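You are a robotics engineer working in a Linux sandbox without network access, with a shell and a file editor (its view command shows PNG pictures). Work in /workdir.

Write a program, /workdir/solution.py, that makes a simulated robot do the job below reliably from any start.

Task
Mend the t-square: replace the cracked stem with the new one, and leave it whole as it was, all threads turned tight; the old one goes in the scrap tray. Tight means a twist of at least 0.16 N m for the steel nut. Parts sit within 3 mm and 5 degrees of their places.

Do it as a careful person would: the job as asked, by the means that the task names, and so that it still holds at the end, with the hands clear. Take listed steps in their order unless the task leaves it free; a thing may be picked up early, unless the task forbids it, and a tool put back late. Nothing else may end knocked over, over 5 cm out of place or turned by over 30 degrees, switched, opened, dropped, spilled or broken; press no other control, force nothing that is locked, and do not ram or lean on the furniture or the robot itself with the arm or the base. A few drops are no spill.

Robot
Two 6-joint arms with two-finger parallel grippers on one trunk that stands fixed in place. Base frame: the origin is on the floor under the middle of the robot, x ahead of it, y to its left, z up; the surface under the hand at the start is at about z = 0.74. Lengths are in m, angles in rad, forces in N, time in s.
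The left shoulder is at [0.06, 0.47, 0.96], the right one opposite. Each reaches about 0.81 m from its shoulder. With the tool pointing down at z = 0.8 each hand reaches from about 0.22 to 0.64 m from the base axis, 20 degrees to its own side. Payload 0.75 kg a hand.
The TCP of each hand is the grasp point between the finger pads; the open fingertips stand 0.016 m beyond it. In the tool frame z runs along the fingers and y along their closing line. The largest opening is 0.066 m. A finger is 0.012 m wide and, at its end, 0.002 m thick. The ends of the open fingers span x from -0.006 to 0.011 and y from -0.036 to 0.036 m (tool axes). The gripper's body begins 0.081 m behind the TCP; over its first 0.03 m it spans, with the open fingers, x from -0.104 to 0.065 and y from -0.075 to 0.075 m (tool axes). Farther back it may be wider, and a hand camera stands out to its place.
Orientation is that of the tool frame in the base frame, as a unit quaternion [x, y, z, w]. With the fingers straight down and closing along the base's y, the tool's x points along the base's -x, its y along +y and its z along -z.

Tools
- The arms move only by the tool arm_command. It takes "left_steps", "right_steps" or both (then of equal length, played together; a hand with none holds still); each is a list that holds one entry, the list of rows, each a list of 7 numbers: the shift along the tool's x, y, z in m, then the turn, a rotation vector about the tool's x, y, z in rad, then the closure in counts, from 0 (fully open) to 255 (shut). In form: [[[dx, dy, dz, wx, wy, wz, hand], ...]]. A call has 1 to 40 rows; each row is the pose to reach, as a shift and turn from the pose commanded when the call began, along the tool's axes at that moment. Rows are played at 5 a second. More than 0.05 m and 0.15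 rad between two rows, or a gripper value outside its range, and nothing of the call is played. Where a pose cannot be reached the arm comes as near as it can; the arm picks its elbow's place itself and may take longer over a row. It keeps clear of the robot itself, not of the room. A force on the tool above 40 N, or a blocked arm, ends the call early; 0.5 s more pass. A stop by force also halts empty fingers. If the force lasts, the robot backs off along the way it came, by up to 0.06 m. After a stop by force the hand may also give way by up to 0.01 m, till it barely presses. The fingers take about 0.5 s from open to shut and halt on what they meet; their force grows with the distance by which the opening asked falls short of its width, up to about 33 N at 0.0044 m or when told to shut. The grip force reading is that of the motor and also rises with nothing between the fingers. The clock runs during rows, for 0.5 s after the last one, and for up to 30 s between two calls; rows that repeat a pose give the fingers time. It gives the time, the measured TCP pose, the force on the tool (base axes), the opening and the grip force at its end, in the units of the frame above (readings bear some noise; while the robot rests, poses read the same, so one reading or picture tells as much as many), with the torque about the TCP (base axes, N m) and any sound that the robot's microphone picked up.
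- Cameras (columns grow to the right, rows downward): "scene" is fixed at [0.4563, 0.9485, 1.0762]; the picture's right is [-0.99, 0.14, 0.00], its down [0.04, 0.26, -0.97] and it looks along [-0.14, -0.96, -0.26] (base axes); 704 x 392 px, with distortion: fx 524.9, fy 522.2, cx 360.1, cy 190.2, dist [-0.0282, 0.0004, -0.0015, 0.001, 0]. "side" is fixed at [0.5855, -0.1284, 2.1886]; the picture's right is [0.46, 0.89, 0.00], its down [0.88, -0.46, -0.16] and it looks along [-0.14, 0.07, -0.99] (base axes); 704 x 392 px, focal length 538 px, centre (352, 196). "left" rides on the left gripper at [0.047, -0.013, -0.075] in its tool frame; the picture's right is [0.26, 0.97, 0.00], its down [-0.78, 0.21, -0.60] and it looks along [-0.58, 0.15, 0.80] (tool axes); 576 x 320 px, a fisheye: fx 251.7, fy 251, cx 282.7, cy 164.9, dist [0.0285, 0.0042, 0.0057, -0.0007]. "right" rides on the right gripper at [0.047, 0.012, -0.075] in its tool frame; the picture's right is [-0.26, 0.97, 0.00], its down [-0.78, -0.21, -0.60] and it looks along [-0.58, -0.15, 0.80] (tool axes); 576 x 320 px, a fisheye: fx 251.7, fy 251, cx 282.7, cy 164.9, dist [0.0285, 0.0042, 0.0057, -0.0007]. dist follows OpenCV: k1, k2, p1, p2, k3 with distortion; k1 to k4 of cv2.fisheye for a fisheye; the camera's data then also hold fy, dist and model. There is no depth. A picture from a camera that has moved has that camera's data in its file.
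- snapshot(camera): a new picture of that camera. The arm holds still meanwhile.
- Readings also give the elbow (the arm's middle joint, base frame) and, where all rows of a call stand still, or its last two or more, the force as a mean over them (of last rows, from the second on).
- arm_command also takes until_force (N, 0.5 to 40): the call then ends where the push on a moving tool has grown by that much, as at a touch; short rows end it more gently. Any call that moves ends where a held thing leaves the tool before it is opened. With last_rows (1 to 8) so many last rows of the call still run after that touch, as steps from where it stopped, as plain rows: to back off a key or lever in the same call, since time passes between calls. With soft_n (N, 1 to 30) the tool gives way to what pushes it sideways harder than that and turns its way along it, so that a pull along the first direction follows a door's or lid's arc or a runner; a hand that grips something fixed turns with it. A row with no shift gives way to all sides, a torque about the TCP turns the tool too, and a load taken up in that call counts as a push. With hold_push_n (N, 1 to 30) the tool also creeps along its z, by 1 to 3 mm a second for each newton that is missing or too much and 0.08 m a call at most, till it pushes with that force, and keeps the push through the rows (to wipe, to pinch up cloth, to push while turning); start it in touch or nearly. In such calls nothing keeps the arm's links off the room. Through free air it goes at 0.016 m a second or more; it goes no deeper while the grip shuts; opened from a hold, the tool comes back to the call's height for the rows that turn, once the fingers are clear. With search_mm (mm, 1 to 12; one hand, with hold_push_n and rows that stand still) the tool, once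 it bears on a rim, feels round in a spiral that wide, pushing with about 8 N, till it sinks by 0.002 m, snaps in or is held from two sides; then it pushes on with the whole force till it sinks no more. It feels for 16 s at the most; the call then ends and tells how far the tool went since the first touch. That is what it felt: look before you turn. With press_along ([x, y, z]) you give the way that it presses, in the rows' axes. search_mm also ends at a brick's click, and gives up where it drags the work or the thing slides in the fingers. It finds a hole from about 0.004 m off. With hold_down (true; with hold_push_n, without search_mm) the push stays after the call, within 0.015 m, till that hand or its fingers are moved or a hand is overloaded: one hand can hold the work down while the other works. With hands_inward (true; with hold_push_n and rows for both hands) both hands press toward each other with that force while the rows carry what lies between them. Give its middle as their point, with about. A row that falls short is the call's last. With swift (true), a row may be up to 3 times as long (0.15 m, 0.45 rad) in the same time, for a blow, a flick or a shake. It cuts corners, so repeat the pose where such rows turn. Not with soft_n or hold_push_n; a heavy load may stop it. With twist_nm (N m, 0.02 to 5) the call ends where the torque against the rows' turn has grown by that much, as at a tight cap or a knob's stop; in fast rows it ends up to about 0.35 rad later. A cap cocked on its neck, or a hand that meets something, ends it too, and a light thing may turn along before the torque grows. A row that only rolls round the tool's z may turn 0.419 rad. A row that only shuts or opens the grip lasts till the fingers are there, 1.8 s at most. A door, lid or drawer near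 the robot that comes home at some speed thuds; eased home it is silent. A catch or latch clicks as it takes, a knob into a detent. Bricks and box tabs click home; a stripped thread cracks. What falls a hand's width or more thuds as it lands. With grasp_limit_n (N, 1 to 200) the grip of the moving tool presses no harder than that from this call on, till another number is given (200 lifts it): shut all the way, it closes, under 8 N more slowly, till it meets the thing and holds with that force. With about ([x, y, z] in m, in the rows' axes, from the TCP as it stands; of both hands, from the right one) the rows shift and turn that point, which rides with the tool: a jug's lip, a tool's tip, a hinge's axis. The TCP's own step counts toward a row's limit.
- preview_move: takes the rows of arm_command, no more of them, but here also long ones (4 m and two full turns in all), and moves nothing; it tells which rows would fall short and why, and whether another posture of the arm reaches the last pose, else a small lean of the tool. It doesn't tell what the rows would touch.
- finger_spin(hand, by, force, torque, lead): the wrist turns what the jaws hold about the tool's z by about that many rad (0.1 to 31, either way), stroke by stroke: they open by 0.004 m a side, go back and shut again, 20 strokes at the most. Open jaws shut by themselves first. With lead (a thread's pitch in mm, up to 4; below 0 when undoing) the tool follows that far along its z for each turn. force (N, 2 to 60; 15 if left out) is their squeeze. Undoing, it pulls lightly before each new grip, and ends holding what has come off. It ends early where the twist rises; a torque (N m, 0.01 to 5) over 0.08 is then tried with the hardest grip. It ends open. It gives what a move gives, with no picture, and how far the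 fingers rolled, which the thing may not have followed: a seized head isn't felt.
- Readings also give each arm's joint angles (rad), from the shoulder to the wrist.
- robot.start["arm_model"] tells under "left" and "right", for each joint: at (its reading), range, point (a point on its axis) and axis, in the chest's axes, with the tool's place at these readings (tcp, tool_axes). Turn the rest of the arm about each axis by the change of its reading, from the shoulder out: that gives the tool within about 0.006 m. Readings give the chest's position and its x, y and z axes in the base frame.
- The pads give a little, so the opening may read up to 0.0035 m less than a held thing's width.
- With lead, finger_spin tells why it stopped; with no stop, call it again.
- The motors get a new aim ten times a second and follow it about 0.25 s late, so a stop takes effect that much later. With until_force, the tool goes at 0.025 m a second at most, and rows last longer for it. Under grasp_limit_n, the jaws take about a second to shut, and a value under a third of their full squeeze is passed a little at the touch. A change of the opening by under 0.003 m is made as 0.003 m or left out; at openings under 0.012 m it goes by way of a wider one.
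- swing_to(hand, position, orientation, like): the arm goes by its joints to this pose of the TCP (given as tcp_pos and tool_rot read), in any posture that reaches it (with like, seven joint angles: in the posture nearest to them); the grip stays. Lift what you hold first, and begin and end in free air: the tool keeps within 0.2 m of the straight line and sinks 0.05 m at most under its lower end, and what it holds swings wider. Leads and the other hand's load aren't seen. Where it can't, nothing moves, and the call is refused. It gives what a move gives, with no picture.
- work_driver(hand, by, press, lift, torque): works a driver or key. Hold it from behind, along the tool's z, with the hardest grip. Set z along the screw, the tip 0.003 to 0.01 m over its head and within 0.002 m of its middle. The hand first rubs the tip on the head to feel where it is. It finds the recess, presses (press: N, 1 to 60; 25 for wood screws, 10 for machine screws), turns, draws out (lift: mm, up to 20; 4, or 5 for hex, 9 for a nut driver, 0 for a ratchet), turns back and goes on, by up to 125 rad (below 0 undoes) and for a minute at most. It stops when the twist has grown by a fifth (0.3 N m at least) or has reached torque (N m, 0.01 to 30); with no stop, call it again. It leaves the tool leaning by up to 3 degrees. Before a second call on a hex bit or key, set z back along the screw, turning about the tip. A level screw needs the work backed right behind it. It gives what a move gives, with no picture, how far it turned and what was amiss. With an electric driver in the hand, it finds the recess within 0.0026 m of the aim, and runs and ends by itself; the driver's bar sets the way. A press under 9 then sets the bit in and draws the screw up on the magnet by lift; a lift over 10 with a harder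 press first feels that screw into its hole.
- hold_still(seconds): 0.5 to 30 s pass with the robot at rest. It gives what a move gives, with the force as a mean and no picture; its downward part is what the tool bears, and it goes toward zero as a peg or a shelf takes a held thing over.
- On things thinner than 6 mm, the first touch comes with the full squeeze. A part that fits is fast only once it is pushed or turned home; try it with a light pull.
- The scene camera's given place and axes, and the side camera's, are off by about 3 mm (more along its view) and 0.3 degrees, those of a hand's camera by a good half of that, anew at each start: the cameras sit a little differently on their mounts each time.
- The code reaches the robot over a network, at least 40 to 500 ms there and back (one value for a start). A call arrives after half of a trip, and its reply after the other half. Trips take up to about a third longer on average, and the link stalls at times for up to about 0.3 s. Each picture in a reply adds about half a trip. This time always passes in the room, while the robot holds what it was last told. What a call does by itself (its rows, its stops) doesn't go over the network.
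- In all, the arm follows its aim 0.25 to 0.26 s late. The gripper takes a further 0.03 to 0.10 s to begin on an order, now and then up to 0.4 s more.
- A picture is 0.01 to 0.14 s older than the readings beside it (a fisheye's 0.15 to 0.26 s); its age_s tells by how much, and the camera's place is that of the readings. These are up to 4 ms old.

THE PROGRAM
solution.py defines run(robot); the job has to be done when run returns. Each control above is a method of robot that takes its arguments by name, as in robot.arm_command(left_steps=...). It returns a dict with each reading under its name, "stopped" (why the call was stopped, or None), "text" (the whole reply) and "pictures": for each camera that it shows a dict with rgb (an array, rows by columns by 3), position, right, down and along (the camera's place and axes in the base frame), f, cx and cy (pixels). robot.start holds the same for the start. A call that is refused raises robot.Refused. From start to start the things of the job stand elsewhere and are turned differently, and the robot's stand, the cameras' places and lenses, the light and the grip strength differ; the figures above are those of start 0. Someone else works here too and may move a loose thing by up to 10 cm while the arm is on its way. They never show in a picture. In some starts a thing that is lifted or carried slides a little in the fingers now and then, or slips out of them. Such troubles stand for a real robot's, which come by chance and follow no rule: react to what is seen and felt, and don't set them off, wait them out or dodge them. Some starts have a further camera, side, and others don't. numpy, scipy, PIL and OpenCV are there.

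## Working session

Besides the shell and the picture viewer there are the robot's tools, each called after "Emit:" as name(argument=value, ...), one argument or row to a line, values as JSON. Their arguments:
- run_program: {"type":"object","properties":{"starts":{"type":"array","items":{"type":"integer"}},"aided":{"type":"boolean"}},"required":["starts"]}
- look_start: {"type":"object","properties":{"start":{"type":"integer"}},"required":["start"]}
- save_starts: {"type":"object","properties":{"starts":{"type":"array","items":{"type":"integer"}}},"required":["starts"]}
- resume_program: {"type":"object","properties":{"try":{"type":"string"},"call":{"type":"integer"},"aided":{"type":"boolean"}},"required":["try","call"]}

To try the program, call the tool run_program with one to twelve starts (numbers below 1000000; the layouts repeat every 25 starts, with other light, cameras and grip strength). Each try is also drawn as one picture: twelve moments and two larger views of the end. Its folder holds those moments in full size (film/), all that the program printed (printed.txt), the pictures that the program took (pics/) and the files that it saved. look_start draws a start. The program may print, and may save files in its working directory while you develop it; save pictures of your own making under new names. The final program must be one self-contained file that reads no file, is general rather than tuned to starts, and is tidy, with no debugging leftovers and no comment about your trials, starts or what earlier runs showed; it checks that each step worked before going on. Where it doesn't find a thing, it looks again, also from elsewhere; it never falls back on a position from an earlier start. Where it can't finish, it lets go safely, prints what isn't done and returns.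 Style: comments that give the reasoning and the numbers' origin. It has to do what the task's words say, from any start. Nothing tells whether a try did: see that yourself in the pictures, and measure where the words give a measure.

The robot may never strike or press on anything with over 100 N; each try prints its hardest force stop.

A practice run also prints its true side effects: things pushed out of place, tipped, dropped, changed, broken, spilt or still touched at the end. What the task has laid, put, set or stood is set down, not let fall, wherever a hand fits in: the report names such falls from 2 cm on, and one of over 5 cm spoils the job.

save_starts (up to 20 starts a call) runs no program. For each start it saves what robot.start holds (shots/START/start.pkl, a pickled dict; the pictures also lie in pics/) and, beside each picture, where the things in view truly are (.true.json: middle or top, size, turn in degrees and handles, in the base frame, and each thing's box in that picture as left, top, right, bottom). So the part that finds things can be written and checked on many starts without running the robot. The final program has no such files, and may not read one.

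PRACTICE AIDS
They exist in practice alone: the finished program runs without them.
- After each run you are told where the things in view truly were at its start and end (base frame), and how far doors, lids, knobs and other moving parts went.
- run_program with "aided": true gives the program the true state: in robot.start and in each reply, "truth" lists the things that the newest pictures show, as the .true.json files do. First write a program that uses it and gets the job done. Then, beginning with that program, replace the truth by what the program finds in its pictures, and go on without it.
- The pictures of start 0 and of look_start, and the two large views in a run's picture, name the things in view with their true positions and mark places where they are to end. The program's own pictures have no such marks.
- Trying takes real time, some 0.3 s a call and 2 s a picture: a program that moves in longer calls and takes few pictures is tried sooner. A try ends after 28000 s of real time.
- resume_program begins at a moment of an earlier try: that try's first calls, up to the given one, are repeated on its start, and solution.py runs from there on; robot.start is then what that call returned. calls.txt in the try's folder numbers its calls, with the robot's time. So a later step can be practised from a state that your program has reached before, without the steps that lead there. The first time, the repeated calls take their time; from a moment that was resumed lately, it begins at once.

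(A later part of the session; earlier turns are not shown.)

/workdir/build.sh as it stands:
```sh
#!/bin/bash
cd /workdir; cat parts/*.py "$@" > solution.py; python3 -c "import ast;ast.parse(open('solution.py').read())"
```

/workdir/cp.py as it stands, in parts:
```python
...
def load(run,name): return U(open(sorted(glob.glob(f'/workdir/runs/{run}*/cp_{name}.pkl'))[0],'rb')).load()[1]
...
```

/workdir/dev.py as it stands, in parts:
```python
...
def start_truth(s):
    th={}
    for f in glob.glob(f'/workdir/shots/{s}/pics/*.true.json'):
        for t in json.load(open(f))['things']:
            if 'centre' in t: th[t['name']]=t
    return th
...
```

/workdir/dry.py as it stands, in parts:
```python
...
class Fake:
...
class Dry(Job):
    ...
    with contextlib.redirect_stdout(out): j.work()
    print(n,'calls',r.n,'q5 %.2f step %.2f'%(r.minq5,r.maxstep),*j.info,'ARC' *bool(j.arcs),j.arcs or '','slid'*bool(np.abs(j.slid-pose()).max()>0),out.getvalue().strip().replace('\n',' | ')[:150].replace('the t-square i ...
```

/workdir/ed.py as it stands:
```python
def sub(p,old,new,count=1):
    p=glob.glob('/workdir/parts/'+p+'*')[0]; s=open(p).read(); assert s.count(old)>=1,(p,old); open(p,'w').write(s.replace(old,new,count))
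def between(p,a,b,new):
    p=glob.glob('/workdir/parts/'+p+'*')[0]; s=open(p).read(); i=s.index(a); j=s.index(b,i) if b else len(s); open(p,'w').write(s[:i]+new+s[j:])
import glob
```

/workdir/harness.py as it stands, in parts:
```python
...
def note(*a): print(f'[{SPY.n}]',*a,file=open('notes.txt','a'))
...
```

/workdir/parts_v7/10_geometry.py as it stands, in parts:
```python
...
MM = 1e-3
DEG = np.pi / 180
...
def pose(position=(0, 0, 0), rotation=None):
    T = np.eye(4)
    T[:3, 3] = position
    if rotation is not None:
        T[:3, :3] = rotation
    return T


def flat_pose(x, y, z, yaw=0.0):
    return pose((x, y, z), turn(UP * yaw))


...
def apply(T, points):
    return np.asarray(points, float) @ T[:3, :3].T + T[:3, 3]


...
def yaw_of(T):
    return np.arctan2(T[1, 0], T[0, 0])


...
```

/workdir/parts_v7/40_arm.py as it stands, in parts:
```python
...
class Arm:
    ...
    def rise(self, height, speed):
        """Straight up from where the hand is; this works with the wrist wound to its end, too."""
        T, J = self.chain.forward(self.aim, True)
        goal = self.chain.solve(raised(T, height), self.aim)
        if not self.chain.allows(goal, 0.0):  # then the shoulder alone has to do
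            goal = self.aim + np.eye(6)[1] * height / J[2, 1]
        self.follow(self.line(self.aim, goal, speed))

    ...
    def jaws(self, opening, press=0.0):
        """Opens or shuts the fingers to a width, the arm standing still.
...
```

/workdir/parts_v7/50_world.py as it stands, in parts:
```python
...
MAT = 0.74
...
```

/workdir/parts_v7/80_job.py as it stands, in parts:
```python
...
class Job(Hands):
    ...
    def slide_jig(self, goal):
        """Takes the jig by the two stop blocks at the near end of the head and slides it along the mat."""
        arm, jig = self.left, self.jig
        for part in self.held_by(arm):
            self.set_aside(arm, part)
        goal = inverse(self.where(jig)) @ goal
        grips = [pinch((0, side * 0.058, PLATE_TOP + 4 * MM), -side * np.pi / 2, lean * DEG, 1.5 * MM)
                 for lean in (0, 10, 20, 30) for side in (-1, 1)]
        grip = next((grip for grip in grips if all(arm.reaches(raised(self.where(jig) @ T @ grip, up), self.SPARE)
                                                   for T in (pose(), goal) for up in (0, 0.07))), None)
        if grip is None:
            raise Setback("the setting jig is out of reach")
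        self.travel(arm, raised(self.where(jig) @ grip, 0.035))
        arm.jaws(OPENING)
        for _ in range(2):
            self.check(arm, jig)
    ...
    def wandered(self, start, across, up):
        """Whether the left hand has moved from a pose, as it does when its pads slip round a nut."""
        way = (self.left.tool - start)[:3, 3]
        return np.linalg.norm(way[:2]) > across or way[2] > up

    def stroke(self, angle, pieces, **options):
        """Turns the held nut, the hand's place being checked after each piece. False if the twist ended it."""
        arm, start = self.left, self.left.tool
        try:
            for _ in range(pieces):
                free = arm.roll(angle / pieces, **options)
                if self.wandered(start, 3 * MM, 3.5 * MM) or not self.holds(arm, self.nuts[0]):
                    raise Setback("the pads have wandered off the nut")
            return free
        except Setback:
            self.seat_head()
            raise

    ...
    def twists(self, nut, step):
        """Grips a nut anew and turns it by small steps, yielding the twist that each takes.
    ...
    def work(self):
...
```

Emit:
run_program(
  starts=[125,126,127,128,129,130,131,132,133,134,135,139],
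)

```text
start 125: the program ran to its end; ended at 838 s after 522 calls; force stops 0; side effects: none; picture: runs/034_start125/film.png
truly, at the start (base frame, m): setting jig middle [0.376, 0.006, 0.754], turned -95.0 degrees; walnut square head middle [0.389, 0.146, 0.772], turned -95.0 degrees; new stem middle [0.463, -0.309, 0.762], turned -171.0 degrees; clamp strip middle [0.389, 0.146, 0.777], turned -95.0 degrees; steel nut middle [0.357, 0.149, 0.787], turned -95.0 degrees; steel nut middle [0.42, 0.143, 0.787], turned -95.0 degrees; cracked stem middle [0.376, 0.012, 0.771], turned -95.0 degrees; scrap tray top [0.464, 0.329, 0.744], turned 10.0 degrees; scrap tray middle [0.464, 0.329, 0.755], turned 10.0 degrees; spare stem board middle [0.463, -0.309, 0.75], turned -171.0 degrees
truly, at the end (base frame, m): setting jig middle [0.376, 0.006, 0.754], turned -95.0 degrees; walnut square head middle [0.39, 0.145, 0.772], turned -96.0 degrees; new stem middle [0.377, 0.012, 0.771], turned -96.0 degrees; clamp strip middle [0.391, 0.145, 0.777], turned -96.0 degrees; steel nut middle [0.358, 0.148, 0.787], turned 97.0 degrees; steel nut middle [0.422, 0.142, 0.787], turned -98.0 degrees; cracked stem middle [0.467, 0.329, 0.746], turned 10.0 degrees; scrap tray top [0.464, 0.329, 0.744], turned 10.0 degrees; spare stem board middle [0.463, -0.309, 0.75], turned -171.0 degrees; scrap tray middle [0.464, 0.329, 0.755], turned 10.0 degrees
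the t-square is mended

start 126: the program ran to its end; ended at 1040 s after 545 calls; force stops 0; side effects: none; picture: runs/034_start126/film.png
truly, at the start (base frame, m): setting jig middle [0.39, 0.069, 0.754], turned -98.0 degrees; walnut square head middle [0.408, 0.208, 0.772], turned -98.0 degrees; new stem middle [0.461, -0.255, 0.762], turned 155.0 degrees; clamp strip middle [0.408, 0.208, 0.777], turned -98.0 degrees; steel nut middle [0.377, 0.212, 0.787], turned -98.0 degrees; steel nut middle [0.44, 0.204, 0.787], turned -98.0 degrees; cracked stem middle [0.391, 0.075, 0.771], turned -98.0 degrees; scrap tray top [0.471, 0.376, 0.744], turned -7.0 degrees; scrap tray middle [0.471, 0.376, 0.755], turned -7.0 degrees; spare stem board middle [0.461, -0.255, 0.75], turned 155.0 degrees
truly, at the end (base frame, m): setting jig middle [0.391, 0.068, 0.754], turned -98.0 degrees; walnut square head middle [0.41, 0.207, 0.772], turned -98.0 degrees; new stem middle [0.391, 0.074, 0.771], turned -98.0 degrees; clamp strip middle [0.41, 0.207, 0.777], turned -98.0 degrees; steel nut middle [0.379, 0.211, 0.787], turned 111.0 degrees; steel nut middle [0.442, 0.202, 0.787], turned -95.0 degrees; cracked stem middle [0.475, 0.375, 0.746], turned -7.0 degrees; scrap tray top [0.471, 0.376, 0.744], turned -7.0 degrees; spare stem board middle [0.461, -0.255, 0.75], turned 155.0 degrees; scrap tray middle [0.471, 0.376, 0.755], turned -7.0 degrees
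the t-square is mended

start 127: the program ran to its end; ended at 797 s after 544 calls; force stops 0; side effects: none; picture: runs/034_start127/film.png
truly, at the start (base frame, m): setting jig middle [0.559, 0.004, 0.754], turned -46.0 degrees; walnut square head middle [0.461, 0.105, 0.772], turned -46.0 degrees; new stem middle [0.496, -0.304, 0.762], turned 169.0 degrees; clamp strip middle [0.461, 0.105, 0.777], turned -46.0 degrees; steel nut middle [0.438, 0.083, 0.787], turned -46.0 degrees; steel nut middle [0.484, 0.127, 0.787], turned -46.0 degrees; cracked stem middle [0.554, 0.009, 0.771], turned -46.0 degrees; scrap tray top [0.506, 0.337, 0.744], turned -7.0 degrees; scrap tray middle [0.506, 0.337, 0.755], turned -7.0 degrees; spare stem board middle [0.496, -0.304, 0.75], turned 169.0 degrees
truly, at the end (base frame, m): setting jig middle [0.559, 0.004, 0.754], turned -46.0 degrees; walnut square head middle [0.462, 0.105, 0.772], turned -46.0 degrees; new stem middle [0.555, 0.007, 0.771], turned -46.0 degrees; clamp strip middle [0.462, 0.104, 0.777], turned -46.0 degrees; steel nut middle [0.439, 0.083, 0.787], turned -41.0 degrees; steel nut middle [0.485, 0.127, 0.787], turned -36.0 degrees; cracked stem middle [0.509, 0.337, 0.746], turned -7.0 degrees; scrap tray top [0.506, 0.337, 0.744], turned -7.0 degrees; spare stem board middle [0.496, -0.304, 0.75], turned 169.0 degrees; scrap tray middle [0.506, 0.337, 0.755], turned -7.0 degrees
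the t-square is mended

start 128: the program ran to its end; ended at 790 s after 534 calls; force stops 0; side effects: none; picture: runs/034_start128/film.png
truly, at the start (base frame, m): setting jig middle [0.376, 0.011, 0.754], turned -81.0 degrees; walnut square head middle [0.353, 0.149, 0.772], turned -81.0 degrees; new stem middle [0.463, -0.27, 0.762], turned 178.0 degrees; clamp strip middle [0.353, 0.149, 0.777], turned -81.0 degrees; steel nut middle [0.321, 0.144, 0.787], turned -81.0 degrees; steel nut middle [0.384, 0.155, 0.787], turned -81.0 degrees; cracked stem middle [0.375, 0.017, 0.771], turned -81.0 degrees; scrap tray top [0.504, 0.302, 0.744], turned 2.0 degrees; spare stem board middle [0.463, -0.27, 0.75], turned 178.0 degrees; scrap tray middle [0.504, 0.302, 0.755], turned 2.0 degrees
truly, at the end (base frame, m): setting jig middle [0.376, 0.011, 0.754], turned -81.0 degrees; walnut square head middle [0.354, 0.149, 0.772], turned -81.0 degrees; new stem middle [0.375, 0.017, 0.771], turned -81.0 degrees; clamp strip middle [0.355, 0.149, 0.777], turned -81.0 degrees; steel nut middle [0.322, 0.144, 0.787], turned -88.0 degrees; steel nut middle [0.386, 0.154, 0.787], turned -67.0 degrees; cracked stem middle [0.508, 0.302, 0.746], turned 3.0 degrees; scrap tray top [0.504, 0.302, 0.744], turned 2.0 degrees; spare stem board middle [0.463, -0.27, 0.75], turned 178.0 degrees; scrap tray middle [0.504, 0.302, 0.755], turned 2.0 degrees
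the t-square is mended

start 129: the program ran to its end; ended at 925 s after 698 calls; force stops 0; side effects: none; picture: runs/034_start129/film.png
truly, at the start (base frame, m): setting jig middle [0.479, -0.089, 0.754], turned -106.0 degrees; walnut square head middle [0.517, 0.046, 0.772], turned -106.0 degrees; new stem middle [0.483, -0.404, 0.762], turned 177.0 degrees; clamp strip middle [0.517, 0.046, 0.777], turned -106.0 degrees; steel nut middle [0.486, 0.054, 0.787], turned -106.0 degrees; steel nut middle [0.547, 0.037, 0.787], turned -106.0 degrees; cracked stem middle [0.481, -0.083, 0.771], turned -106.0 degrees; scrap tray top [0.491, 0.209, 0.744], turned 2.0 degrees; scrap tray middle [0.491, 0.209, 0.755], turned 2.0 degrees; spare stem board middle [0.483, -0.404, 0.75], turned 177.0 degrees
truly, at the end (base frame, m): setting jig middle [0.481, -0.093, 0.754], turned -106.0 degrees; walnut square head middle [0.519, 0.042, 0.772], turned -106.0 degrees; new stem middle [0.481, -0.087, 0.771], turned -106.0 degrees; clamp strip middle [0.519, 0.042, 0.777], turned -106.0 degrees; steel nut middle [0.489, 0.051, 0.787], turned -86.0 degrees; steel nut middle [0.55, 0.033, 0.787], turned -113.0 degrees; cracked stem middle [0.497, 0.208, 0.746], turned 3.0 degrees; scrap tray top [0.491, 0.209, 0.744], turned 2.0 degrees; spare stem board middle [0.483, -0.404, 0.75], turned 177.0 degrees; scrap tray middle [0.491, 0.209, 0.755], turned 2.0 degrees
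setback: the left arm cannot reach [0.48 0.05 0.77]
the t-square is mended

start 130: the program ran to its end; ended at 970 s after 569 calls; force stops 0; side effects: none; picture: runs/034_start130/film.png
truly, at the start (base frame, m): setting jig middle [0.485, 0.037, 0.754], turned -89.0 degrees; walnut square head middle [0.481, 0.177, 0.772], turned -89.0 degrees; new stem middle [0.437, -0.256, 0.762], turned 170.0 degrees; clamp strip middle [0.481, 0.177, 0.777], turned -89.0 degrees; steel nut middle [0.449, 0.176, 0.787], turned -89.0 degrees; steel nut middle [0.513, 0.178, 0.787], turned -89.0 degrees; cracked stem middle [0.485, 0.043, 0.771], turned -89.0 degrees; scrap tray top [0.474, 0.308, 0.744], turned -1.0 degrees; scrap tray middle [0.474, 0.308, 0.755], turned -1.0 degrees; spare stem board middle [0.437, -0.256, 0.75], turned 170.0 degrees
truly, at the end (base frame, m): setting jig middle [0.486, 0.036, 0.754], turned -89.0 degrees; walnut square head middle [0.483, 0.176, 0.772], turned -89.0 degrees; new stem middle [0.485, 0.042, 0.771], turned -89.0 degrees; clamp strip middle [0.483, 0.176, 0.777], turned -89.0 degrees; steel nut middle [0.451, 0.176, 0.787], turned -82.0 degrees; steel nut middle [0.515, 0.177, 0.787], turned -27.0 degrees; cracked stem middle [0.482, 0.309, 0.746], turned 0.0 degrees; scrap tray top [0.474, 0.309, 0.744], turned -1.0 degrees; spare stem board middle [0.437, -0.256, 0.75], turned 170.0 degrees; scrap tray middle [0.474, 0.309, 0.755], turned -1.0 degrees
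the t-square is mended

start 131: the program ran to its end; ended at 981 s after 657 calls; force stops 0; side effects: none; picture: runs/034_start131/film.png
truly, at the start (base frame, m): setting jig middle [0.557, 0.05, 0.754], turned -88.0 degrees; walnut square head middle [0.554, 0.189, 0.772], turned -88.0 degrees; new stem middle [0.491, -0.241, 0.762], turned -176.0 degrees; clamp strip middle [0.554, 0.189, 0.777], turned -88.0 degrees; steel nut middle [0.522, 0.189, 0.787], turned -88.0 degrees; steel nut middle [0.586, 0.19, 0.787], turned -88.0 degrees; cracked stem middle [0.557, 0.056, 0.771], turned -88.0 degrees; scrap tray top [0.539, 0.327, 0.744], turned 3.0 degrees; spare stem board middle [0.491, -0.241, 0.75], turned -176.0 degrees; scrap tray middle [0.539, 0.327, 0.755], turned 3.0 degrees
truly, at the end (base frame, m): setting jig middle [0.558, 0.044, 0.754], turned -89.0 degrees; walnut square head middle [0.554, 0.184, 0.772], turned -89.0 degrees; new stem middle [0.557, 0.051, 0.771], turned -89.0 degrees; clamp strip middle [0.555, 0.185, 0.777], turned -89.0 degrees; steel nut middle [0.522, 0.184, 0.787], turned 23.0 degrees; steel nut middle [0.586, 0.185, 0.787], turned -76.0 degrees; cracked stem middle [0.545, 0.327, 0.746], turned 3.0 degrees; scrap tray top [0.539, 0.327, 0.744], turned 3.0 degrees; spare stem board middle [0.491, -0.241, 0.75], turned -176.0 degrees; scrap tray middle [0.539, 0.327, 0.755], turned 3.0 degrees
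setback: the pads have wandered off the nut
the t-square is mended

start 132: the program ran to its end; ended at 840 s after 600 calls; force stops 0; side effects: none; picture: runs/034_start132/film.png
truly, at the start (base frame, m): setting jig middle [0.551, 0.088, 0.754], turned -93.0 degrees; walnut square head middle [0.558, 0.227, 0.772], turned -93.0 degrees; new stem middle [0.417, -0.211, 0.762], turned -164.0 degrees; clamp strip middle [0.558, 0.227, 0.777], turned -93.0 degrees; steel nut middle [0.526, 0.229, 0.787], turned -93.0 degrees; steel nut middle [0.59, 0.226, 0.787], turned -93.0 degrees; cracked stem middle [0.551, 0.094, 0.771], turned -93.0 degrees; scrap tray top [0.459, 0.377, 0.744], turned 8.0 degrees; scrap tray middle [0.459, 0.377, 0.755], turned 8.0 degrees; spare stem board middle [0.417, -0.211, 0.75], turned -164.0 degrees
truly, at the end (base frame, m): setting jig middle [0.552, 0.083, 0.754], turned -93.0 degrees; walnut square head middle [0.559, 0.223, 0.772], turned -93.0 degrees; new stem middle [0.552, 0.089, 0.771], turned -93.0 degrees; clamp strip middle [0.559, 0.223, 0.777], turned -93.0 degrees; steel nut middle [0.528, 0.225, 0.787], turned 127.0 degrees; steel nut middle [0.591, 0.221, 0.787], turned -83.0 degrees; cracked stem middle [0.464, 0.378, 0.746], turned 8.0 degrees; scrap tray top [0.459, 0.377, 0.744], turned 8.0 degrees; spare stem board middle [0.417, -0.211, 0.75], turned -164.0 degrees; scrap tray middle [0.459, 0.377, 0.755], turned 8.0 degrees
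the t-square is mended

start 133: the program ran to its end; ended at 851 s after 547 calls; force stops 0; side effects: none; picture: runs/034_start133/film.png
truly, at the start (base frame, m): setting jig middle [0.562, 0.061, 0.754], turned -65.0 degrees; walnut square head middle [0.503, 0.188, 0.772], turned -65.0 degrees; new stem middle [0.429, -0.25, 0.762], turned -175.0 degrees; clamp strip middle [0.503, 0.188, 0.777], turned -65.0 degrees; steel nut middle [0.474, 0.175, 0.787], turned -65.0 degrees; steel nut middle [0.532, 0.201, 0.787], turned -65.0 degrees; cracked stem middle [0.559, 0.066, 0.771], turned -65.0 degrees; scrap tray top [0.463, 0.363, 0.744], turned -4.0 degrees; spare stem board middle [0.429, -0.25, 0.75], turned -175.0 degrees; scrap tray middle [0.463, 0.363, 0.755], turned -4.0 degrees
truly, at the end (base frame, m): setting jig middle [0.562, 0.06, 0.754], turned -65.0 degrees; walnut square head middle [0.504, 0.188, 0.772], turned -66.0 degrees; new stem middle [0.559, 0.066, 0.771], turned -66.0 degrees; clamp strip middle [0.504, 0.188, 0.777], turned -66.0 degrees; steel nut middle [0.475, 0.175, 0.787], turned -42.0 degrees; steel nut middle [0.534, 0.201, 0.787], turned -54.0 degrees; cracked stem middle [0.468, 0.363, 0.746], turned -4.0 degrees; scrap tray top [0.463, 0.363, 0.744], turned -4.0 degrees; spare stem board middle [0.429, -0.25, 0.75], turned -175.0 degrees; scrap tray middle [0.463, 0.363, 0.755], turned -4.0 degrees
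the t-square is mended

start 134: the program ran to its end; ended at 906 s after 570 calls; force stops 0; side effects: none; picture: runs/034_start134/film.png
truly, at the start (base frame, m): setting jig middle [0.495, 0.064, 0.754], turned -104.0 degrees; walnut square head middle [0.528, 0.2, 0.772], turned -104.0 degrees; new stem middle [0.444, -0.26, 0.762], turned 174.0 degrees; clamp strip middle [0.528, 0.2, 0.777], turned -104.0 degrees; steel nut middle [0.497, 0.208, 0.787], turned -104.0 degrees; steel nut middle [0.559, 0.193, 0.787], turned -104.0 degrees; cracked stem middle [0.496, 0.07, 0.771], turned -104.0 degrees; scrap tray top [0.458, 0.37, 0.744], turned 7.0 degrees; spare stem board middle [0.444, -0.26, 0.75], turned 174.0 degrees; scrap tray middle [0.458, 0.37, 0.755], turned 7.0 degrees
truly, at the end (base frame, m): setting jig middle [0.495, 0.064, 0.754], turned -104.0 degrees; walnut square head middle [0.529, 0.2, 0.772], turned -104.0 degrees; new stem middle [0.496, 0.07, 0.771], turned -104.0 degrees; clamp strip middle [0.529, 0.2, 0.777], turned -104.0 degrees; steel nut middle [0.498, 0.208, 0.787], turned -82.0 degrees; steel nut middle [0.56, 0.192, 0.787], turned -111.0 degrees; cracked stem middle [0.461, 0.369, 0.746], turned 6.0 degrees; scrap tray top [0.458, 0.37, 0.744], turned 7.0 degrees; spare stem board middle [0.444, -0.26, 0.75], turned 174.0 degrees; scrap tray middle [0.458, 0.37, 0.755], turned 7.0 degrees
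the t-square is mended

start 135: the program ran to its end; ended at 847 s after 611 calls; force stops 0; side effects: none; picture: runs/034_start135/film.png
truly, at the start (base frame, m): setting jig middle [0.419, -0.046, 0.754], turned -102.0 degrees; walnut square head middle [0.449, 0.09, 0.772], turned -102.0 degrees; new stem middle [0.45, -0.339, 0.762], turned -175.0 degrees; clamp strip middle [0.449, 0.09, 0.777], turned -102.0 degrees; steel nut middle [0.418, 0.097, 0.787], turned -102.0 degrees; steel nut middle [0.48, 0.084, 0.787], turned -102.0 degrees; cracked stem middle [0.42, -0.041, 0.771], turned -102.0 degrees; scrap tray top [0.466, 0.283, 0.744], turned 15.0 degrees; spare stem board middle [0.45, -0.339, 0.75], turned -175.0 degrees; scrap tray middle [0.466, 0.283, 0.755], turned 15.0 degrees
truly, at the end (base frame, m): setting jig middle [0.419, -0.047, 0.754], turned -102.0 degrees; walnut square head middle [0.45, 0.09, 0.772], turned -103.0 degrees; new stem middle [0.421, -0.041, 0.771], turned -102.0 degrees; clamp strip middle [0.45, 0.089, 0.777], turned -103.0 degrees; steel nut middle [0.419, 0.097, 0.787], turned -98.0 degrees; steel nut middle [0.481, 0.083, 0.787], turned -97.0 degrees; cracked stem middle [0.469, 0.285, 0.746], turned 15.0 degrees; scrap tray top [0.466, 0.283, 0.744], turned 15.0 degrees; spare stem board middle [0.45, -0.339, 0.75], turned -175.0 degrees; scrap tray middle [0.466, 0.283, 0.755], turned 15.0 degrees
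the t-square is mended

start 139: the program ran to its end; ended at 785 s after 555 calls; force stops 0; side effects: none; picture: runs/034_start139/film.png
truly, at the start (base frame, m): setting jig middle [0.623, 0.06, 0.754], turned -55.0 degrees; walnut square head middle [0.543, 0.175, 0.772], turned -55.0 degrees; new stem middle [0.528, -0.242, 0.762], turned -176.0 degrees; clamp strip middle [0.543, 0.175, 0.777], turned -55.0 degrees; steel nut middle [0.517, 0.157, 0.787], turned -55.0 degrees; steel nut middle [0.569, 0.193, 0.787], turned -55.0 degrees; cracked stem middle [0.62, 0.065, 0.771], turned -55.0 degrees; scrap tray top [0.566, 0.371, 0.744], turned 8.0 degrees; spare stem board middle [0.528, -0.242, 0.75], turned -176.0 degrees
truly, at the end (base frame, m): setting jig middle [0.624, 0.06, 0.754], turned -55.0 degrees; walnut square head middle [0.544, 0.175, 0.772], turned -55.0 degrees; new stem middle [0.62, 0.065, 0.771], turned -56.0 degrees; clamp strip middle [0.544, 0.176, 0.777], turned -55.0 degrees; steel nut middle [0.518, 0.157, 0.787], turned -53.0 degrees; steel nut middle [0.57, 0.193, 0.787], turned -39.0 degrees; cracked stem middle [0.571, 0.37, 0.746], turned 7.0 degrees; scrap tray top [0.566, 0.371, 0.744], turned 8.0 degrees; spare stem board middle [0.528, -0.242, 0.75], turned -176.0 degrees; scrap tray middle [0.566, 0.371, 0.755], turned 8.0 degrees
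the t-square is mended
```

```bash
cd /workdir && for s in 125 126 127 131 132; do echo == $s; grep "loosen\|tighten\|confirm" runs/034_start$s/notes.txt | sed 's/\[(.*//' | cut -c1-150; done; python3 - <<'E'
import glob,re,numpy as np
np.set_printoptions(precision=2,suppress=True)
A=np.array([[float(x) for x in l.split()[2:4]] for f in glob.glob('/workdir/runs/034*/notes.txt') for l in open(f) if '] shut ' in l])
print(len(A),np.percentile(A,[0,1,5,50,95,99,100],axis=0).T)
E
```

```text
== 125
[36] loosen [ 0.07  0.08  0.22  0.16  0.11 -0.02] []
[136] loosen [0.1  0.17 0.13 0.09 0.08 0.03 0.07] []
[304] confirm new stem [ 0.1   0.64 -0.32]
[331] confirm clamp strip [-0.55 -0.13 -0.52]
[418] tighten [0.   0.17 0.17 0.23 0.26 0.3  0.3 ] []
[421] confirm first nut [ 0.29 -0.32 -0.27]
[515] tighten [0.   0.23 0.22 0.23 0.21 0.14 0.12 0.07 0.09 0.16 0.26 0.24 0.33] []
[518] confirm second nut [0.18 0.06 0.9 ]
== 126
[39] loosen [ 0.17  0.17  0.11  0.03 -0.    0.01  0.08] []
[136] loosen [0.18 0.16 0.11 0.05 0.03 0.03 0.03] []
[312] confirm new stem [0.03 0.33 0.43]
[338] confirm clamp strip [0.47 0.22 0.12]
[435] tighten [0.   0.14 0.13 0.21 0.28 0.25 0.2  0.14 0.06 0.15 0.15 0.32 0.27] []
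[438] confirm first nut [-0.43  0.21  0.38]
[538] tighten [0.   0.17 0.19 0.2  0.19 0.21 0.15 0.16 0.09 0.19 0.24 0.26 0.28 0.29] []
[541] confirm second nut [-0.11  0.37  1.45]
== 127
[40] loosen [0.15 0.1  0.11 0.07 0.05 0.09 0.07] []
[143] loosen [0.12 0.13 0.08 0.03 0.05 0.03 0.03] []
[320] confirm new stem [-0.22 -0.46 -0.02]
[345] confirm clamp strip [ 0.39 -0.15 -0.13]
[437] tighten [0.   0.21 0.2  0.14 0.1  0.06 0.07 0.17 0.23 0.26 0.29 0.27 0.3 ] []
[440] confirm first nut [-0.27  0.25  0.18]
[537] tighten [0.   0.19 0.22 0.23 0.21 0.16 0.12 0.07 0.02 0.13 0.19 0.23 0.28 0.34] []
[540] confirm second nut [-0.21  0.25 -0.23]
== 131
[60] loosen [0.18 0.14 0.17 0.13 0.08 0.02 0.03] []
[181] loosen [ 0.1   0.16  0.15  0.08  0.03 -0.03  0.04] []
[377] confirm new stem [-0.17 -0.17  0.36]
[402] confirm clamp strip [ 0.6   0.66 -0.06]
[503] tighten [0.   0.26 0.24 0.24 0.17 0.18 0.12 0.09 0.09 0.16 0.22 0.3  0.25 0.34] []
[506] confirm first nut [ 0.05 -0.18  0.86]
[628] tighten [0.   0.09 0.15 0.19 0.23 0.28 0.26 0.33] []
[631] confirm second nut [ 0.25 -0.1   0.92]
== 132
[64] loosen [0.18 0.12 0.13 0.02 0.05 0.01 0.04] []
[161] loosen [0.18 0.12 0.11 0.07 0.04 0.02 0.05] []
[345] confirm new stem [0.16 0.08 0.33]
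[373] confirm clamp strip [0.21 0.16 0.47]
[459] tighten [0.   0.12 0.15 0.23 0.2  0.25 0.22 0.3  0.31] []
[462] confirm first nut [-0.3   0.15 -0.62]
[571] tighten [0.   0.17 0.19 0.19 0.12 0.12 0.15 0.22 0.26 0.31] []
[574] confirm second nut [ 0.08 -0.07  0.01]
400 [[-1.88 -1.39 -1.02  0.    0.94  1.56  1.8 ]
 [-2.99 -2.15 -1.34  0.35  1.78  2.61  3.1 ]]
```

```bash
cd /workdir && grep -B7 -A3 SETBACK runs/034_start129/notes.txt | cut -c1-220; echo; grep -B7 -A3 SETBACK runs/034_start131/notes.txt | cut -c1-220
```

```text
[663] checkpoint s8
[666] look setting jig 0.79 e0.82 305/432  [ 2.02 -0.35 -0.42] [0.07 0.3  0.09] off [-0.84  0.34 -0.91  1.92  1.12 -0.73]
[668] look setting jig 0.79 e0.82 281/384  [ 0.39 -0.41  0.03] [ 0.08 -0.01  0.12] off [-0.76  0.29 -0.82  1.85  1.02 -0.56]
[673] look setting jig 0.79 e0.84 257/347  [-0.21 -0.04 -0.26] [-0.02  0.04  0.06] off [-0.77  0.32 -0.82  1.85  1.04 -0.48]
[673] slide [ 71.34 -11.76] -12.788757586709185 [0.1, -0.3, -0.8] [0.2, -0.19, 0.05] []
[675] look setting jig 0.76 e0.80 245/364  [-0.28  5.55  0.31] [-0.05  0.14 -0.68] off [-0.81  0.6  -1.44  1.75  1.49 -0.55]
[675] slide [11.3  -4.15] -2.4829974785547075 [-12.9, 11.7, 2.1] [-0.13, 0.03, 0.29] []
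[675] SETBACK the left arm cannot reach [0.48 0.05 0.77]
[680] look setting jig 0.82 e0.85 318/399  [ 0.12 -0.25  0.05] [ 0.02 -0.    0.09] off [-0.78  0.53 -1.31  1.74  1.42 -0.45]
[682] look setting jig 0.76 e0.83 273/391  [ 0.06  0.09 -0.09] [ 0.02  0.   -0.05] off [-0.78  0.55 -1.33  1.73  1.4  -0.49]
[687] look setting jig 0.76 e0.81 246/346  [-0.12 -0.11  0.01] [-0.06  0.03 -0.04] off [-0.79  0.56 -1.36  1.73  1.48 -0.57]

[113] undo 4.4310300389129935 4.615493349664965 []
[116] look setting jig 0.77 e0.63 129/200  [-0.15 -0.03 -0.06] [-0.04  0.03  0.05] off [ 0.05 -0.95  1.28  1.28 -4.28 -1.59]
[116] see first nut 0.79 0.79 0.20 e0.78 55 [0.26 0.07 0.02] [-0.02  0.03  0.  ]
[119] grip t=186.8 tcp [-0.7 -1.6 21.3] tilt [ 0.3 -0.7] j6 -2.89 w 0.0426 F [-1.6, 1.7, -0.7] Mz -0.02 g 0.1  
[120] shut 1.6144309244899846 0.9638471199923115 [-3.7, 2.8, 1.3] [  1.12   1.52 -10.15  13.07   2.88   6.36]
[125] seat head t=197.6 tcp [51.2  1.2 52.2] tilt [8.6 0.7] j6 -0.90 w 0.0 F [-6.0, 6.1, 16.7] Mz 0.05 g 20.8  
[125] []
[126] SETBACK the pads have wandered off the nut
[131] look setting jig 0.81 e0.66 151/218  [-0.   -0.26 -0.14] [ 0.04  0.09 -0.22] off [ 0.08 -0.95  1.31  1.18 -4.29 -1.5 ]
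[133] look setting jig 0.78 e0.64 128/196  [ 0.34  0.19 -0.12] [-0.    0.05  0.02] off [ 0.11 -0.85  1.16  1.14 -4.2  -1.47]
[133] see first nut 0.86 0.86 0.14 e0.85 60 [0.23 0.01 0.43] [-0.    0.04 -0.  ]
```

```bash
cd /workdir && for d in runs/0[12]*; do if grep -q "stroke to" $d/notes.txt 2>/dev/null && grep -q "steel nut" $d/notes.txt; then echo -n "$(basename $d) "; fi; done; echo
```

```text
(no output)
```

```bash
cd /workdir && cat > yaw.py <<'E'
from dev import *
for d in sorted(glob.glob('runs/0*')):
    try: L=pickle.load(open(d+'/log.pkl','rb'))
    except Exception: continue
    if not any('truth' in r for n,a,k,r in L[:30]) or not any('twist_nm' in k for n,a,k,r in L): continue
    print(d[5:],len(L),end='; ')
E
python3 yaw.py
```

```text
Traceback (most recent call last):
  File "/workdir/yaw.py", line 5, in <module>
    if not any('truth' in r for n,a,k,r in L[:30]) or not any('twist_nm' in k for n,a,k,r in L): continue
           ~~~^^^^^^^^^^^^^^^^^^^^^^^^^^^^^^^^^^^^
  File "/workdir/yaw.py", line 5, in <genexpr>
    if not any('truth' in r for n,a,k,r in L[:30]) or not any('twist_nm' in k for n,a,k,r in L): continue
                                ^^^^^^^
ValueError: too many values to unpack (expected 4)
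```

```bash
cd /workdir && cat > yaw.py <<'E'
from dev import *
for d in sorted(glob.glob('runs/0*')):
    try:
        L=pickle.load(open(d+'/log.pkl','rb'))
        if not any('truth' in r for n,a,k,r in L[:30]) or not any('twist_nm' in k for n,a,k,r in L): continue
    except Exception: continue
    print(d[5:],len(L),end='; ')
E
python3 yaw.py
```

```text
014_start1 318; 015_start11 490; 015_start2 423; 015_start7 427; 
```

```bash
cd /workdir && cat > yaw.py <<'E'
from dev import *
for run in sys.argv[1:]:
    L=pickle.load(open(f'runs/{run}/log.pkl','rb')); print(run); last=None
    for n,a,k,r in L:
        T=r.get('truth') or []
        N=[t for t in T if t['name']=='steel nut' and 'centre' in t]; H=[t for t in T if t['name'].startswith('walnut') and 'centre' in t]
        if a=='arm_command' and 'left_steps' in k and N and H:
            R=k['left_steps'][0]
            if R[-1][6]==255 and abs(R[-1][5])>0.5 and not any(R[-1][:5]):
                t=min(N,key=lambda t:np.linalg.norm(np.array(t['centre'])-r['left_tcp_pos']))
                print('%+.1f:%d/%d%s'%(R[-1][5],(t['yaw']-H[0]['yaw']+180)%360-180,round(t['centre'][2]*1e3)-787,'*'*bool(r['stopped'])),end=' ')
    print('END',[(t['yaw']-H[0]['yaw']+180)%360-180 for t in N] if H else '')
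E
python3 yaw.py 014_start1 015_start11 015_start2 015_start7
```

```text
014_start1
+5.8:15/7 +5.8:43/6 +5.8:71/4 +5.8:100/4 +5.8:128/2 +5.8:154/2 +5.8:-17/1* +5.8:23/7 +5.8:53/5 +5.8:81/4 +5.8:111/4 +5.8:142/2 +5.8:172/3 +5.8:-13/2* END [-28.0, -22.0]
015_start11
-5.8:-29/1 -5.8:-57/3 -5.8:-85/3 -5.8:-112/4 -5.8:-137/5 -5.8:-165/6 -5.8:166/7 +2.9:0/13 -5.8:-38/2 -5.8:-67/2 -5.8:-95/7 -5.8:-124/4 -5.8:-153/5 -5.8:178/6 -5.8:148/12 +2.9:-18/23 +5.8:29/7 +5.8:55/5 +5.8:82/4 +5.8:108/3 +5.8:136/2 +5.8:165/2 +5.8:2/1* +5.8:14/6 +5.8:46/8 +5.8:76/4 +5.8:106/3 +5.8:135/7 +5.8:166/7 +5.8:-60/0* +5.8:-93/0* END [-7.0, -93.0]
015_start2
-5.8:-28/1 -5.8:-57/2 -5.8:-86/5 -5.8:-115/4 -5.8:-145/5 -5.8:-175/6 -5.8:156/7 +2.9:-10/17 -5.8:-26/1 -5.8:-54/4 -5.8:-81/3 -5.8:-110/4 -5.8:-139/6 -5.8:-168/6 -5.8:163/7 +2.9:-3/13 +5.8:15/8 +5.8:43/5 +5.8:71/4 +5.8:98/3 +5.8:124/2 +5.8:152/3 +5.8:-15/0* +5.8:26/7 +5.8:54/6 +5.8:82/4 +5.8:110/3 +5.8:138/2 +5.8:166/2 +5.8:-14/0* END [-23.0, -16.0]
015_start7
-5.8:-27/1 -5.8:-56/2 -5.8:-85/3 -5.8:-115/4 -5.8:-145/5 -5.8:-173/6 -5.8:158/6 +2.9:-9/19 -5.8:-27/2 -5.8:-56/2 -5.8:-84/4 -5.8:-114/4 -5.8:-142/6 -5.8:-172/6 -5.8:159/6 +2.9:-7/17 +5.8:19/7 +5.8:49/6 +5.8:76/4 +5.8:104/4 +5.8:131/3 +5.8:160/2 +5.8:-19/1* END [-23.0, -26.0]
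```

```bash
cd /workdir && python3 - <<'E'
from ed import *
sub('80','self.wandered(start, 3 * MM, 3.5 * MM)','self.wandered(start, 4.5 * MM, 3.5 * MM)')
E
cat > lay2.py <<'E'
from t_spot import *
for s in range(25):
    t=start_truth(s); st=pickle.load(open(f'shots/{s}/start.pkl','rb'))
    f=lambda n:(np.round(t[n]['centre'][:2],3).tolist(),t[n]['yaw']) if n in t else None
    print(s,f('setting jig'),f('scrap tray'),f('spare stem board'),np.round(st['chest position'],3))
E
python3 lay2.py; sed -n '/^def truth/,/^$/p' t_spot.py | head -12
```

```text
0 ([0.376, 0.007], -95.0) ([0.464, 0.329], 10.0) ([0.463, -0.309], -171.0) [-0.   -0.    0.96]
1 ([0.39, 0.069], -98.0) ([0.471, 0.376], -7.0) ([0.461, -0.255], 155.0) [0.   0.   0.96]
2 ([0.559, 0.004], -46.0) ([0.506, 0.337], -7.0) ([0.495, -0.304], 169.0) [0.   0.   0.96]
3 ([0.376, 0.011], -81.0) ([0.504, 0.302], 2.0) ([0.463, -0.27], 178.0) [0.   0.   0.96]
4 ([0.479, -0.089], -106.0) ([0.491, 0.209], 2.0) ([0.482, -0.404], 177.0) [-0.    0.    0.96]
5 ([0.485, 0.037], -88.0) ([0.474, 0.308], -1.0) ([0.437, -0.256], 170.0) [ 0.   -0.    0.96]
6 ([0.557, 0.05], -88.0) ([0.539, 0.327], 3.0) ([0.491, -0.241], -176.0) [ 0.   -0.    0.96]
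7 ([0.551, 0.087], -93.0) ([0.459, 0.377], 8.0) ([0.417, -0.211], -164.0) [-0.   -0.    0.96]
8 ([0.562, 0.061], -65.0) ([0.463, 0.363], -4.0) ([0.429, -0.25], -175.0) [0.   0.   0.96]
9 ([0.495, 0.064], -104.0) None ([0.444, -0.26], 174.0) [-0.    0.    0.96]
10 ([0.419, -0.046], -102.0) ([0.466, 0.283], 15.0) ([0.45, -0.339], -175.0) [-0.    0.    0.96]
11 ([0.537, 0.007], -83.0) ([0.489, 0.32], -2.0) ([0.455, -0.302], -174.0) [-0.   -0.    0.96]
12 ([0.551, 0.051], -74.0) ([0.444, 0.343], 2.0) ([0.444, -0.26], 168.0) [0.   0.   0.96]
13 ([0.498, 0.003], -82.0) ([0.45, 0.325], -11.0) ([0.417, -0.282], -179.0) [-0.   -0.    0.96]
14 ([0.623, 0.06], -55.0) ([0.566, 0.371], 8.0) ([0.528, -0.242], -176.0) [-0.   -0.    0.96]
15 ([0.426, 0.015], -104.0) ([0.448, 0.321], 6.0) ([0.467, -0.305], 175.0) [-0.    0.    0.96]
16 ([0.422, -0.02], -90.0) ([0.501, 0.265], 2.0) None [-0.   -0.    0.96]
17 ([0.504, 0.077], -80.0) ([0.451, 0.36], 3.0) ([0.484, -0.255], -163.0) [0.   0.   0.96]
18 ([0.455, -0.051], -77.0) ([0.509, 0.285], -8.0) ([0.527, -0.359], -177.0) [ 0.   -0.    0.96]
19 ([0.437, 0.035], -93.0) ([0.445, 0.312], 0.0) ([0.432, -0.262], 166.0) [0.   0.   0.96]
20 ([0.509, -0.019], -85.0) ([0.472, 0.272], -6.0) ([0.452, -0.306], -173.0) [-0.   -0.    0.96]
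21 ([0.408, -0.001], -76.0) ([0.475, 0.284], 1.0) ([0.475, -0.284], -172.0) [0.   0.   0.96]
22 ([0.401, -0.045], -86.0) ([0.475, 0.252], 4.0) ([0.435, -0.339], -179.0) [-0.   -0.    0.96]
23 ([0.433, -0.062], -87.0) ([0.502, 0.263], 3.0) ([0.486, -0.36], 180.0) [-0.    0.    0.96]
24 ([0.431, -0.088], -120.0) ([0.465, 0.204], 1.0) ([0.458, -0.388], -169.0) [-0.    0.    0.96]
def truth(s):
    th=start_truth(s%25); th.update(start_truth(s)); 
    if 'scrap tray' not in th:
        for k in (s+25,s%25+25,s%25):
            th={**start_truth(k),**th}
    out={}
    for name,key,off in (('setting jig','clamp strip',0),('scrap tray','scrap tray',0),('spare stem board','new stem',-.134)):
        if key in th: c=th[key]; out[name]=flat_pose(*c['centre'][:2],MAT,c['yaw']*DEG)@pose((off,0,0))
    return out
if __name__=='__main__':
  for s in range(int(sys.argv[1]),int(sys.argv[2])):
    b=Bench(R(s)); tr=truth(s); line=f'{s:2d}'; t0=time.time()
```

```bash
cd /workdir && cat > dry2.py <<'E'
from dry import *
def rect(T,x0,x1,y0,y1,m=0):
    return apply(T,np.array([(x0-m,y0-m,0),(x1+m,y0-m,0),(x1+m,y1+m,0),(x0-m,y1+m,0)])*MM)[:,:2].astype(np.float32)
def sample(n):
    g=np.random.default_rng(n)
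    while True:
        y0=g.uniform(-.1,.09); x0=g.normal(0,.025)
        J=flat_pose(g.uniform(.37,.58)+x0,y0,MAT,np.clip(g.normal(-87,19),-128,-40)*DEG)@pose((-.14,0,0))
        T=flat_pose(.48+x0+g.normal(0,.025),y0+.305+g.normal(0,.02),MAT,g.normal(0,8)*DEG)
        B=flat_pose(.46+x0+g.normal(0,.022),y0-.3+g.normal(0,.015),MAT,g.normal(181,11)*DEG)@pose((-.134,0,0))
        j=rect(J,-35,315,-90,90,10)
        if any(cv2.intersectConvexConvex(j,o)[0]>0 for o in (rect(T,-185,185,-70,70),rect(B,-26,294,-55,55))): continue
        far=max(np.linalg.norm(apply(J,(0,y,0))[:2]-[.06,.47]) for y in(-.032,.032))
        if far<0.67 and j[:,0].min()>0.25: return {'setting jig':J,'scrap tray':T,'spare stem board':B},far
if __name__=='__main__':
  for n in range(int(sys.argv[1]),int(sys.argv[2])):
    tr,far=sample(n); r=Fake(n%25); j=Dry(r,tr); out=io.StringIO()
    with contextlib.redirect_stdout(out): j.work()
    text=out.getvalue().strip()
    print(n,'far %.3f'%far,*['%.2f,%.2f,%.0f'%(T[0,3],T[1,3],yaw_of(T)/DEG) for T in tr.values()],'q5 %.2f step %.2f'%(r.minq5,r.maxstep),*j.info,'ARC' *bool(j.arcs),'slid'*bool(np.abs(j.slid-pose()).max()>0),text.replace('\n',' | ')[:130].replace('the t-square is mended','ok'),flush=True)
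E
export OMP_NUM_THREADS=1; (python3 dry2.py 0 75 > o1.txt 2>&1 &); timeout 560 python3 dry2.py 75 150 > o2.txt 2>&1; cat o1.txt o2.txt | wc -l; cat o1.txt o2.txt | grep -c slid; cat o1.txt o2.txt | grep "setback\|not done\|Error\|ARC" | cut -c1-260
```

```text
150
47
126 far 0.658 0.53,0.03,-70 0.45,0.22,9 0.59,-0.39,-174 q5 1.13 step 0.22   setback: the setting jig is out of reach | setback: the setting jig is out of reach | setback: the setting jig is out of reach | s
```

```bash
cd /workdir && python3 - <<'E'
from ed import *
sub('80','for lean in (0, 10, 20, 30) for side','for lean in (0, 10, 20, 30, 40) for side')
E
python3 dry2.py 126 127 | cut -c1-200; cat > retain.py <<'E'

_steps=Job.steps
def measure(self):
    for nut in self.nuts:
        note("RETAIN",nut.name,np.array(list(self.twists(nut,-0.05))),tr("steel nut"))
        note("RETAIN2",nut.name,np.array(list(self.twists(nut,-0.05))),tr("steel nut"))
        self.left.jaws(0.04); self.left.rise(0.03,0.08)
Job.steps=lambda self:_steps(self)+[("measure",lambda:measure(self))]
def loosen(self,nut):
    for _ in range(2): note("ORIG",nut.name,np.array(list(self.twists(nut,-0.05))),tr("steel nut"))
Job.loosen=loosen
E
./build.sh harness.py retain.py
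```

```text
126 far 0.658 0.53,0.03,-70 0.45,0.22,9 0.59,-0.39,-174 q5 1.13 step 0.22   setback: the setting jig is out of reach | setback: the setting jig is out of reach | setback: the setting jig is out of rea
```

Emit:
run_program(
  starts=[21,131,125],
  aided=true,
)

```text
start 21: the program ran to its end; ended at 966 s after 703 calls; force stops 0; side effects: none; picture: runs/035_start21/film.png
truly, at the start (base frame, m): setting jig middle [0.408, -0.001, 0.754], turned -76.0 degrees; walnut square head middle [0.373, 0.134, 0.772], turned -76.0 degrees; new stem middle [0.475, -0.284, 0.762], turned -172.0 degrees; clamp strip middle [0.373, 0.134, 0.777], turned -76.0 degrees; steel nut middle [0.342, 0.127, 0.787], turned -76.0 degrees; steel nut middle [0.404, 0.142, 0.787], turned -76.0 degrees; cracked stem middle [0.406, 0.005, 0.771], turned -76.0 degrees; scrap tray top [0.475, 0.284, 0.744], turned 1.0 degrees; scrap tray middle [0.475, 0.284, 0.755], turned 1.0 degrees; spare stem board middle [0.475, -0.284, 0.75], turned -172.0 degrees
truly, at the end (base frame, m): setting jig middle [0.409, -0.002, 0.754], turned -76.0 degrees; walnut square head middle [0.375, 0.133, 0.772], turned -76.0 degrees; new stem middle [0.409, 0.004, 0.771], turned -76.0 degrees; clamp strip middle [0.375, 0.133, 0.777], turned -76.0 degrees; steel nut middle [0.344, 0.126, 0.787], turned -15.0 degrees; steel nut middle [0.406, 0.141, 0.788], turned 18.0 degrees; cracked stem middle [0.482, 0.284, 0.746], turned 1.0 degrees; scrap tray top [0.475, 0.284, 0.744], turned 1.0 degrees; spare stem board middle [0.475, -0.284, 0.75], turned -172.0 degrees; scrap tray middle [0.475, 0.284, 0.755], turned 1.0 degrees
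the t-square is mended

start 131: the program ran to its end; ended at 1053 s after 740 calls; force stops 0; side effects: none; picture: runs/035_start131/film.png
truly, at the start (base frame, m): setting jig middle [0.557, 0.05, 0.754], turned -88.0 degrees; walnut square head middle [0.554, 0.189, 0.772], turned -88.0 degrees; new stem middle [0.491, -0.241, 0.762], turned -176.0 degrees; clamp strip middle [0.554, 0.189, 0.777], turned -88.0 degrees; steel nut middle [0.522, 0.189, 0.787], turned -88.0 degrees; steel nut middle [0.586, 0.19, 0.787], turned -88.0 degrees; cracked stem middle [0.557, 0.056, 0.771], turned -88.0 degrees; scrap tray top [0.539, 0.327, 0.744], turned 3.0 degrees; spare stem board middle [0.491, -0.241, 0.75], turned -176.0 degrees; scrap tray middle [0.539, 0.327, 0.755], turned 3.0 degrees
truly, at the end (base frame, m): setting jig middle [0.557, 0.043, 0.754], turned -88.0 degrees; walnut square head middle [0.553, 0.183, 0.772], turned -88.0 degrees; new stem middle [0.558, 0.048, 0.771], turned -88.0 degrees; clamp strip middle [0.554, 0.182, 0.777], turned -88.0 degrees; steel nut middle [0.521, 0.182, 0.788], turned 32.0 degrees; steel nut middle [0.585, 0.183, 0.788], turned 38.0 degrees; cracked stem middle [0.545, 0.328, 0.746], turned 3.0 degrees; scrap tray top [0.539, 0.331, 0.744], turned 3.0 degrees; spare stem board middle [0.491, -0.241, 0.75], turned -176.0 degrees; scrap tray middle [0.539, 0.331, 0.755], turned 3.0 degrees
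the t-square is mended

start 125: the program ran to its end; ended at 1006 s after 674 calls; force stops 0; side effects: none; picture: runs/035_start125/film.png
truly, at the start (base frame, m): setting jig middle [0.376, 0.006, 0.754], turned -95.0 degrees; walnut square head middle [0.389, 0.146, 0.772], turned -95.0 degrees; new stem middle [0.463, -0.309, 0.762], turned -171.0 degrees; clamp strip middle [0.389, 0.146, 0.777], turned -95.0 degrees; steel nut middle [0.357, 0.149, 0.787], turned -95.0 degrees; steel nut middle [0.42, 0.143, 0.787], turned -95.0 degrees; cracked stem middle [0.376, 0.012, 0.771], turned -95.0 degrees; scrap tray top [0.464, 0.329, 0.744], turned 10.0 degrees; scrap tray middle [0.464, 0.329, 0.755], turned 10.0 degrees; spare stem board middle [0.463, -0.309, 0.75], turned -171.0 degrees
truly, at the end (base frame, m): setting jig middle [0.377, 0.006, 0.754], turned -96.0 degrees; walnut square head middle [0.391, 0.144, 0.772], turned -96.0 degrees; new stem middle [0.378, 0.011, 0.771], turned -96.0 degrees; clamp strip middle [0.391, 0.144, 0.777], turned -96.0 degrees; steel nut middle [0.359, 0.148, 0.788], turned -122.0 degrees; steel nut middle [0.422, 0.141, 0.788], turned 23.0 degrees; cracked stem middle [0.468, 0.329, 0.746], turned 10.0 degrees; scrap tray top [0.464, 0.329, 0.744], turned 10.0 degrees; spare stem board middle [0.463, -0.309, 0.75], turned -171.0 degrees; scrap tray middle [0.464, 0.329, 0.755], turned 10.0 degrees
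the t-square is mended
```

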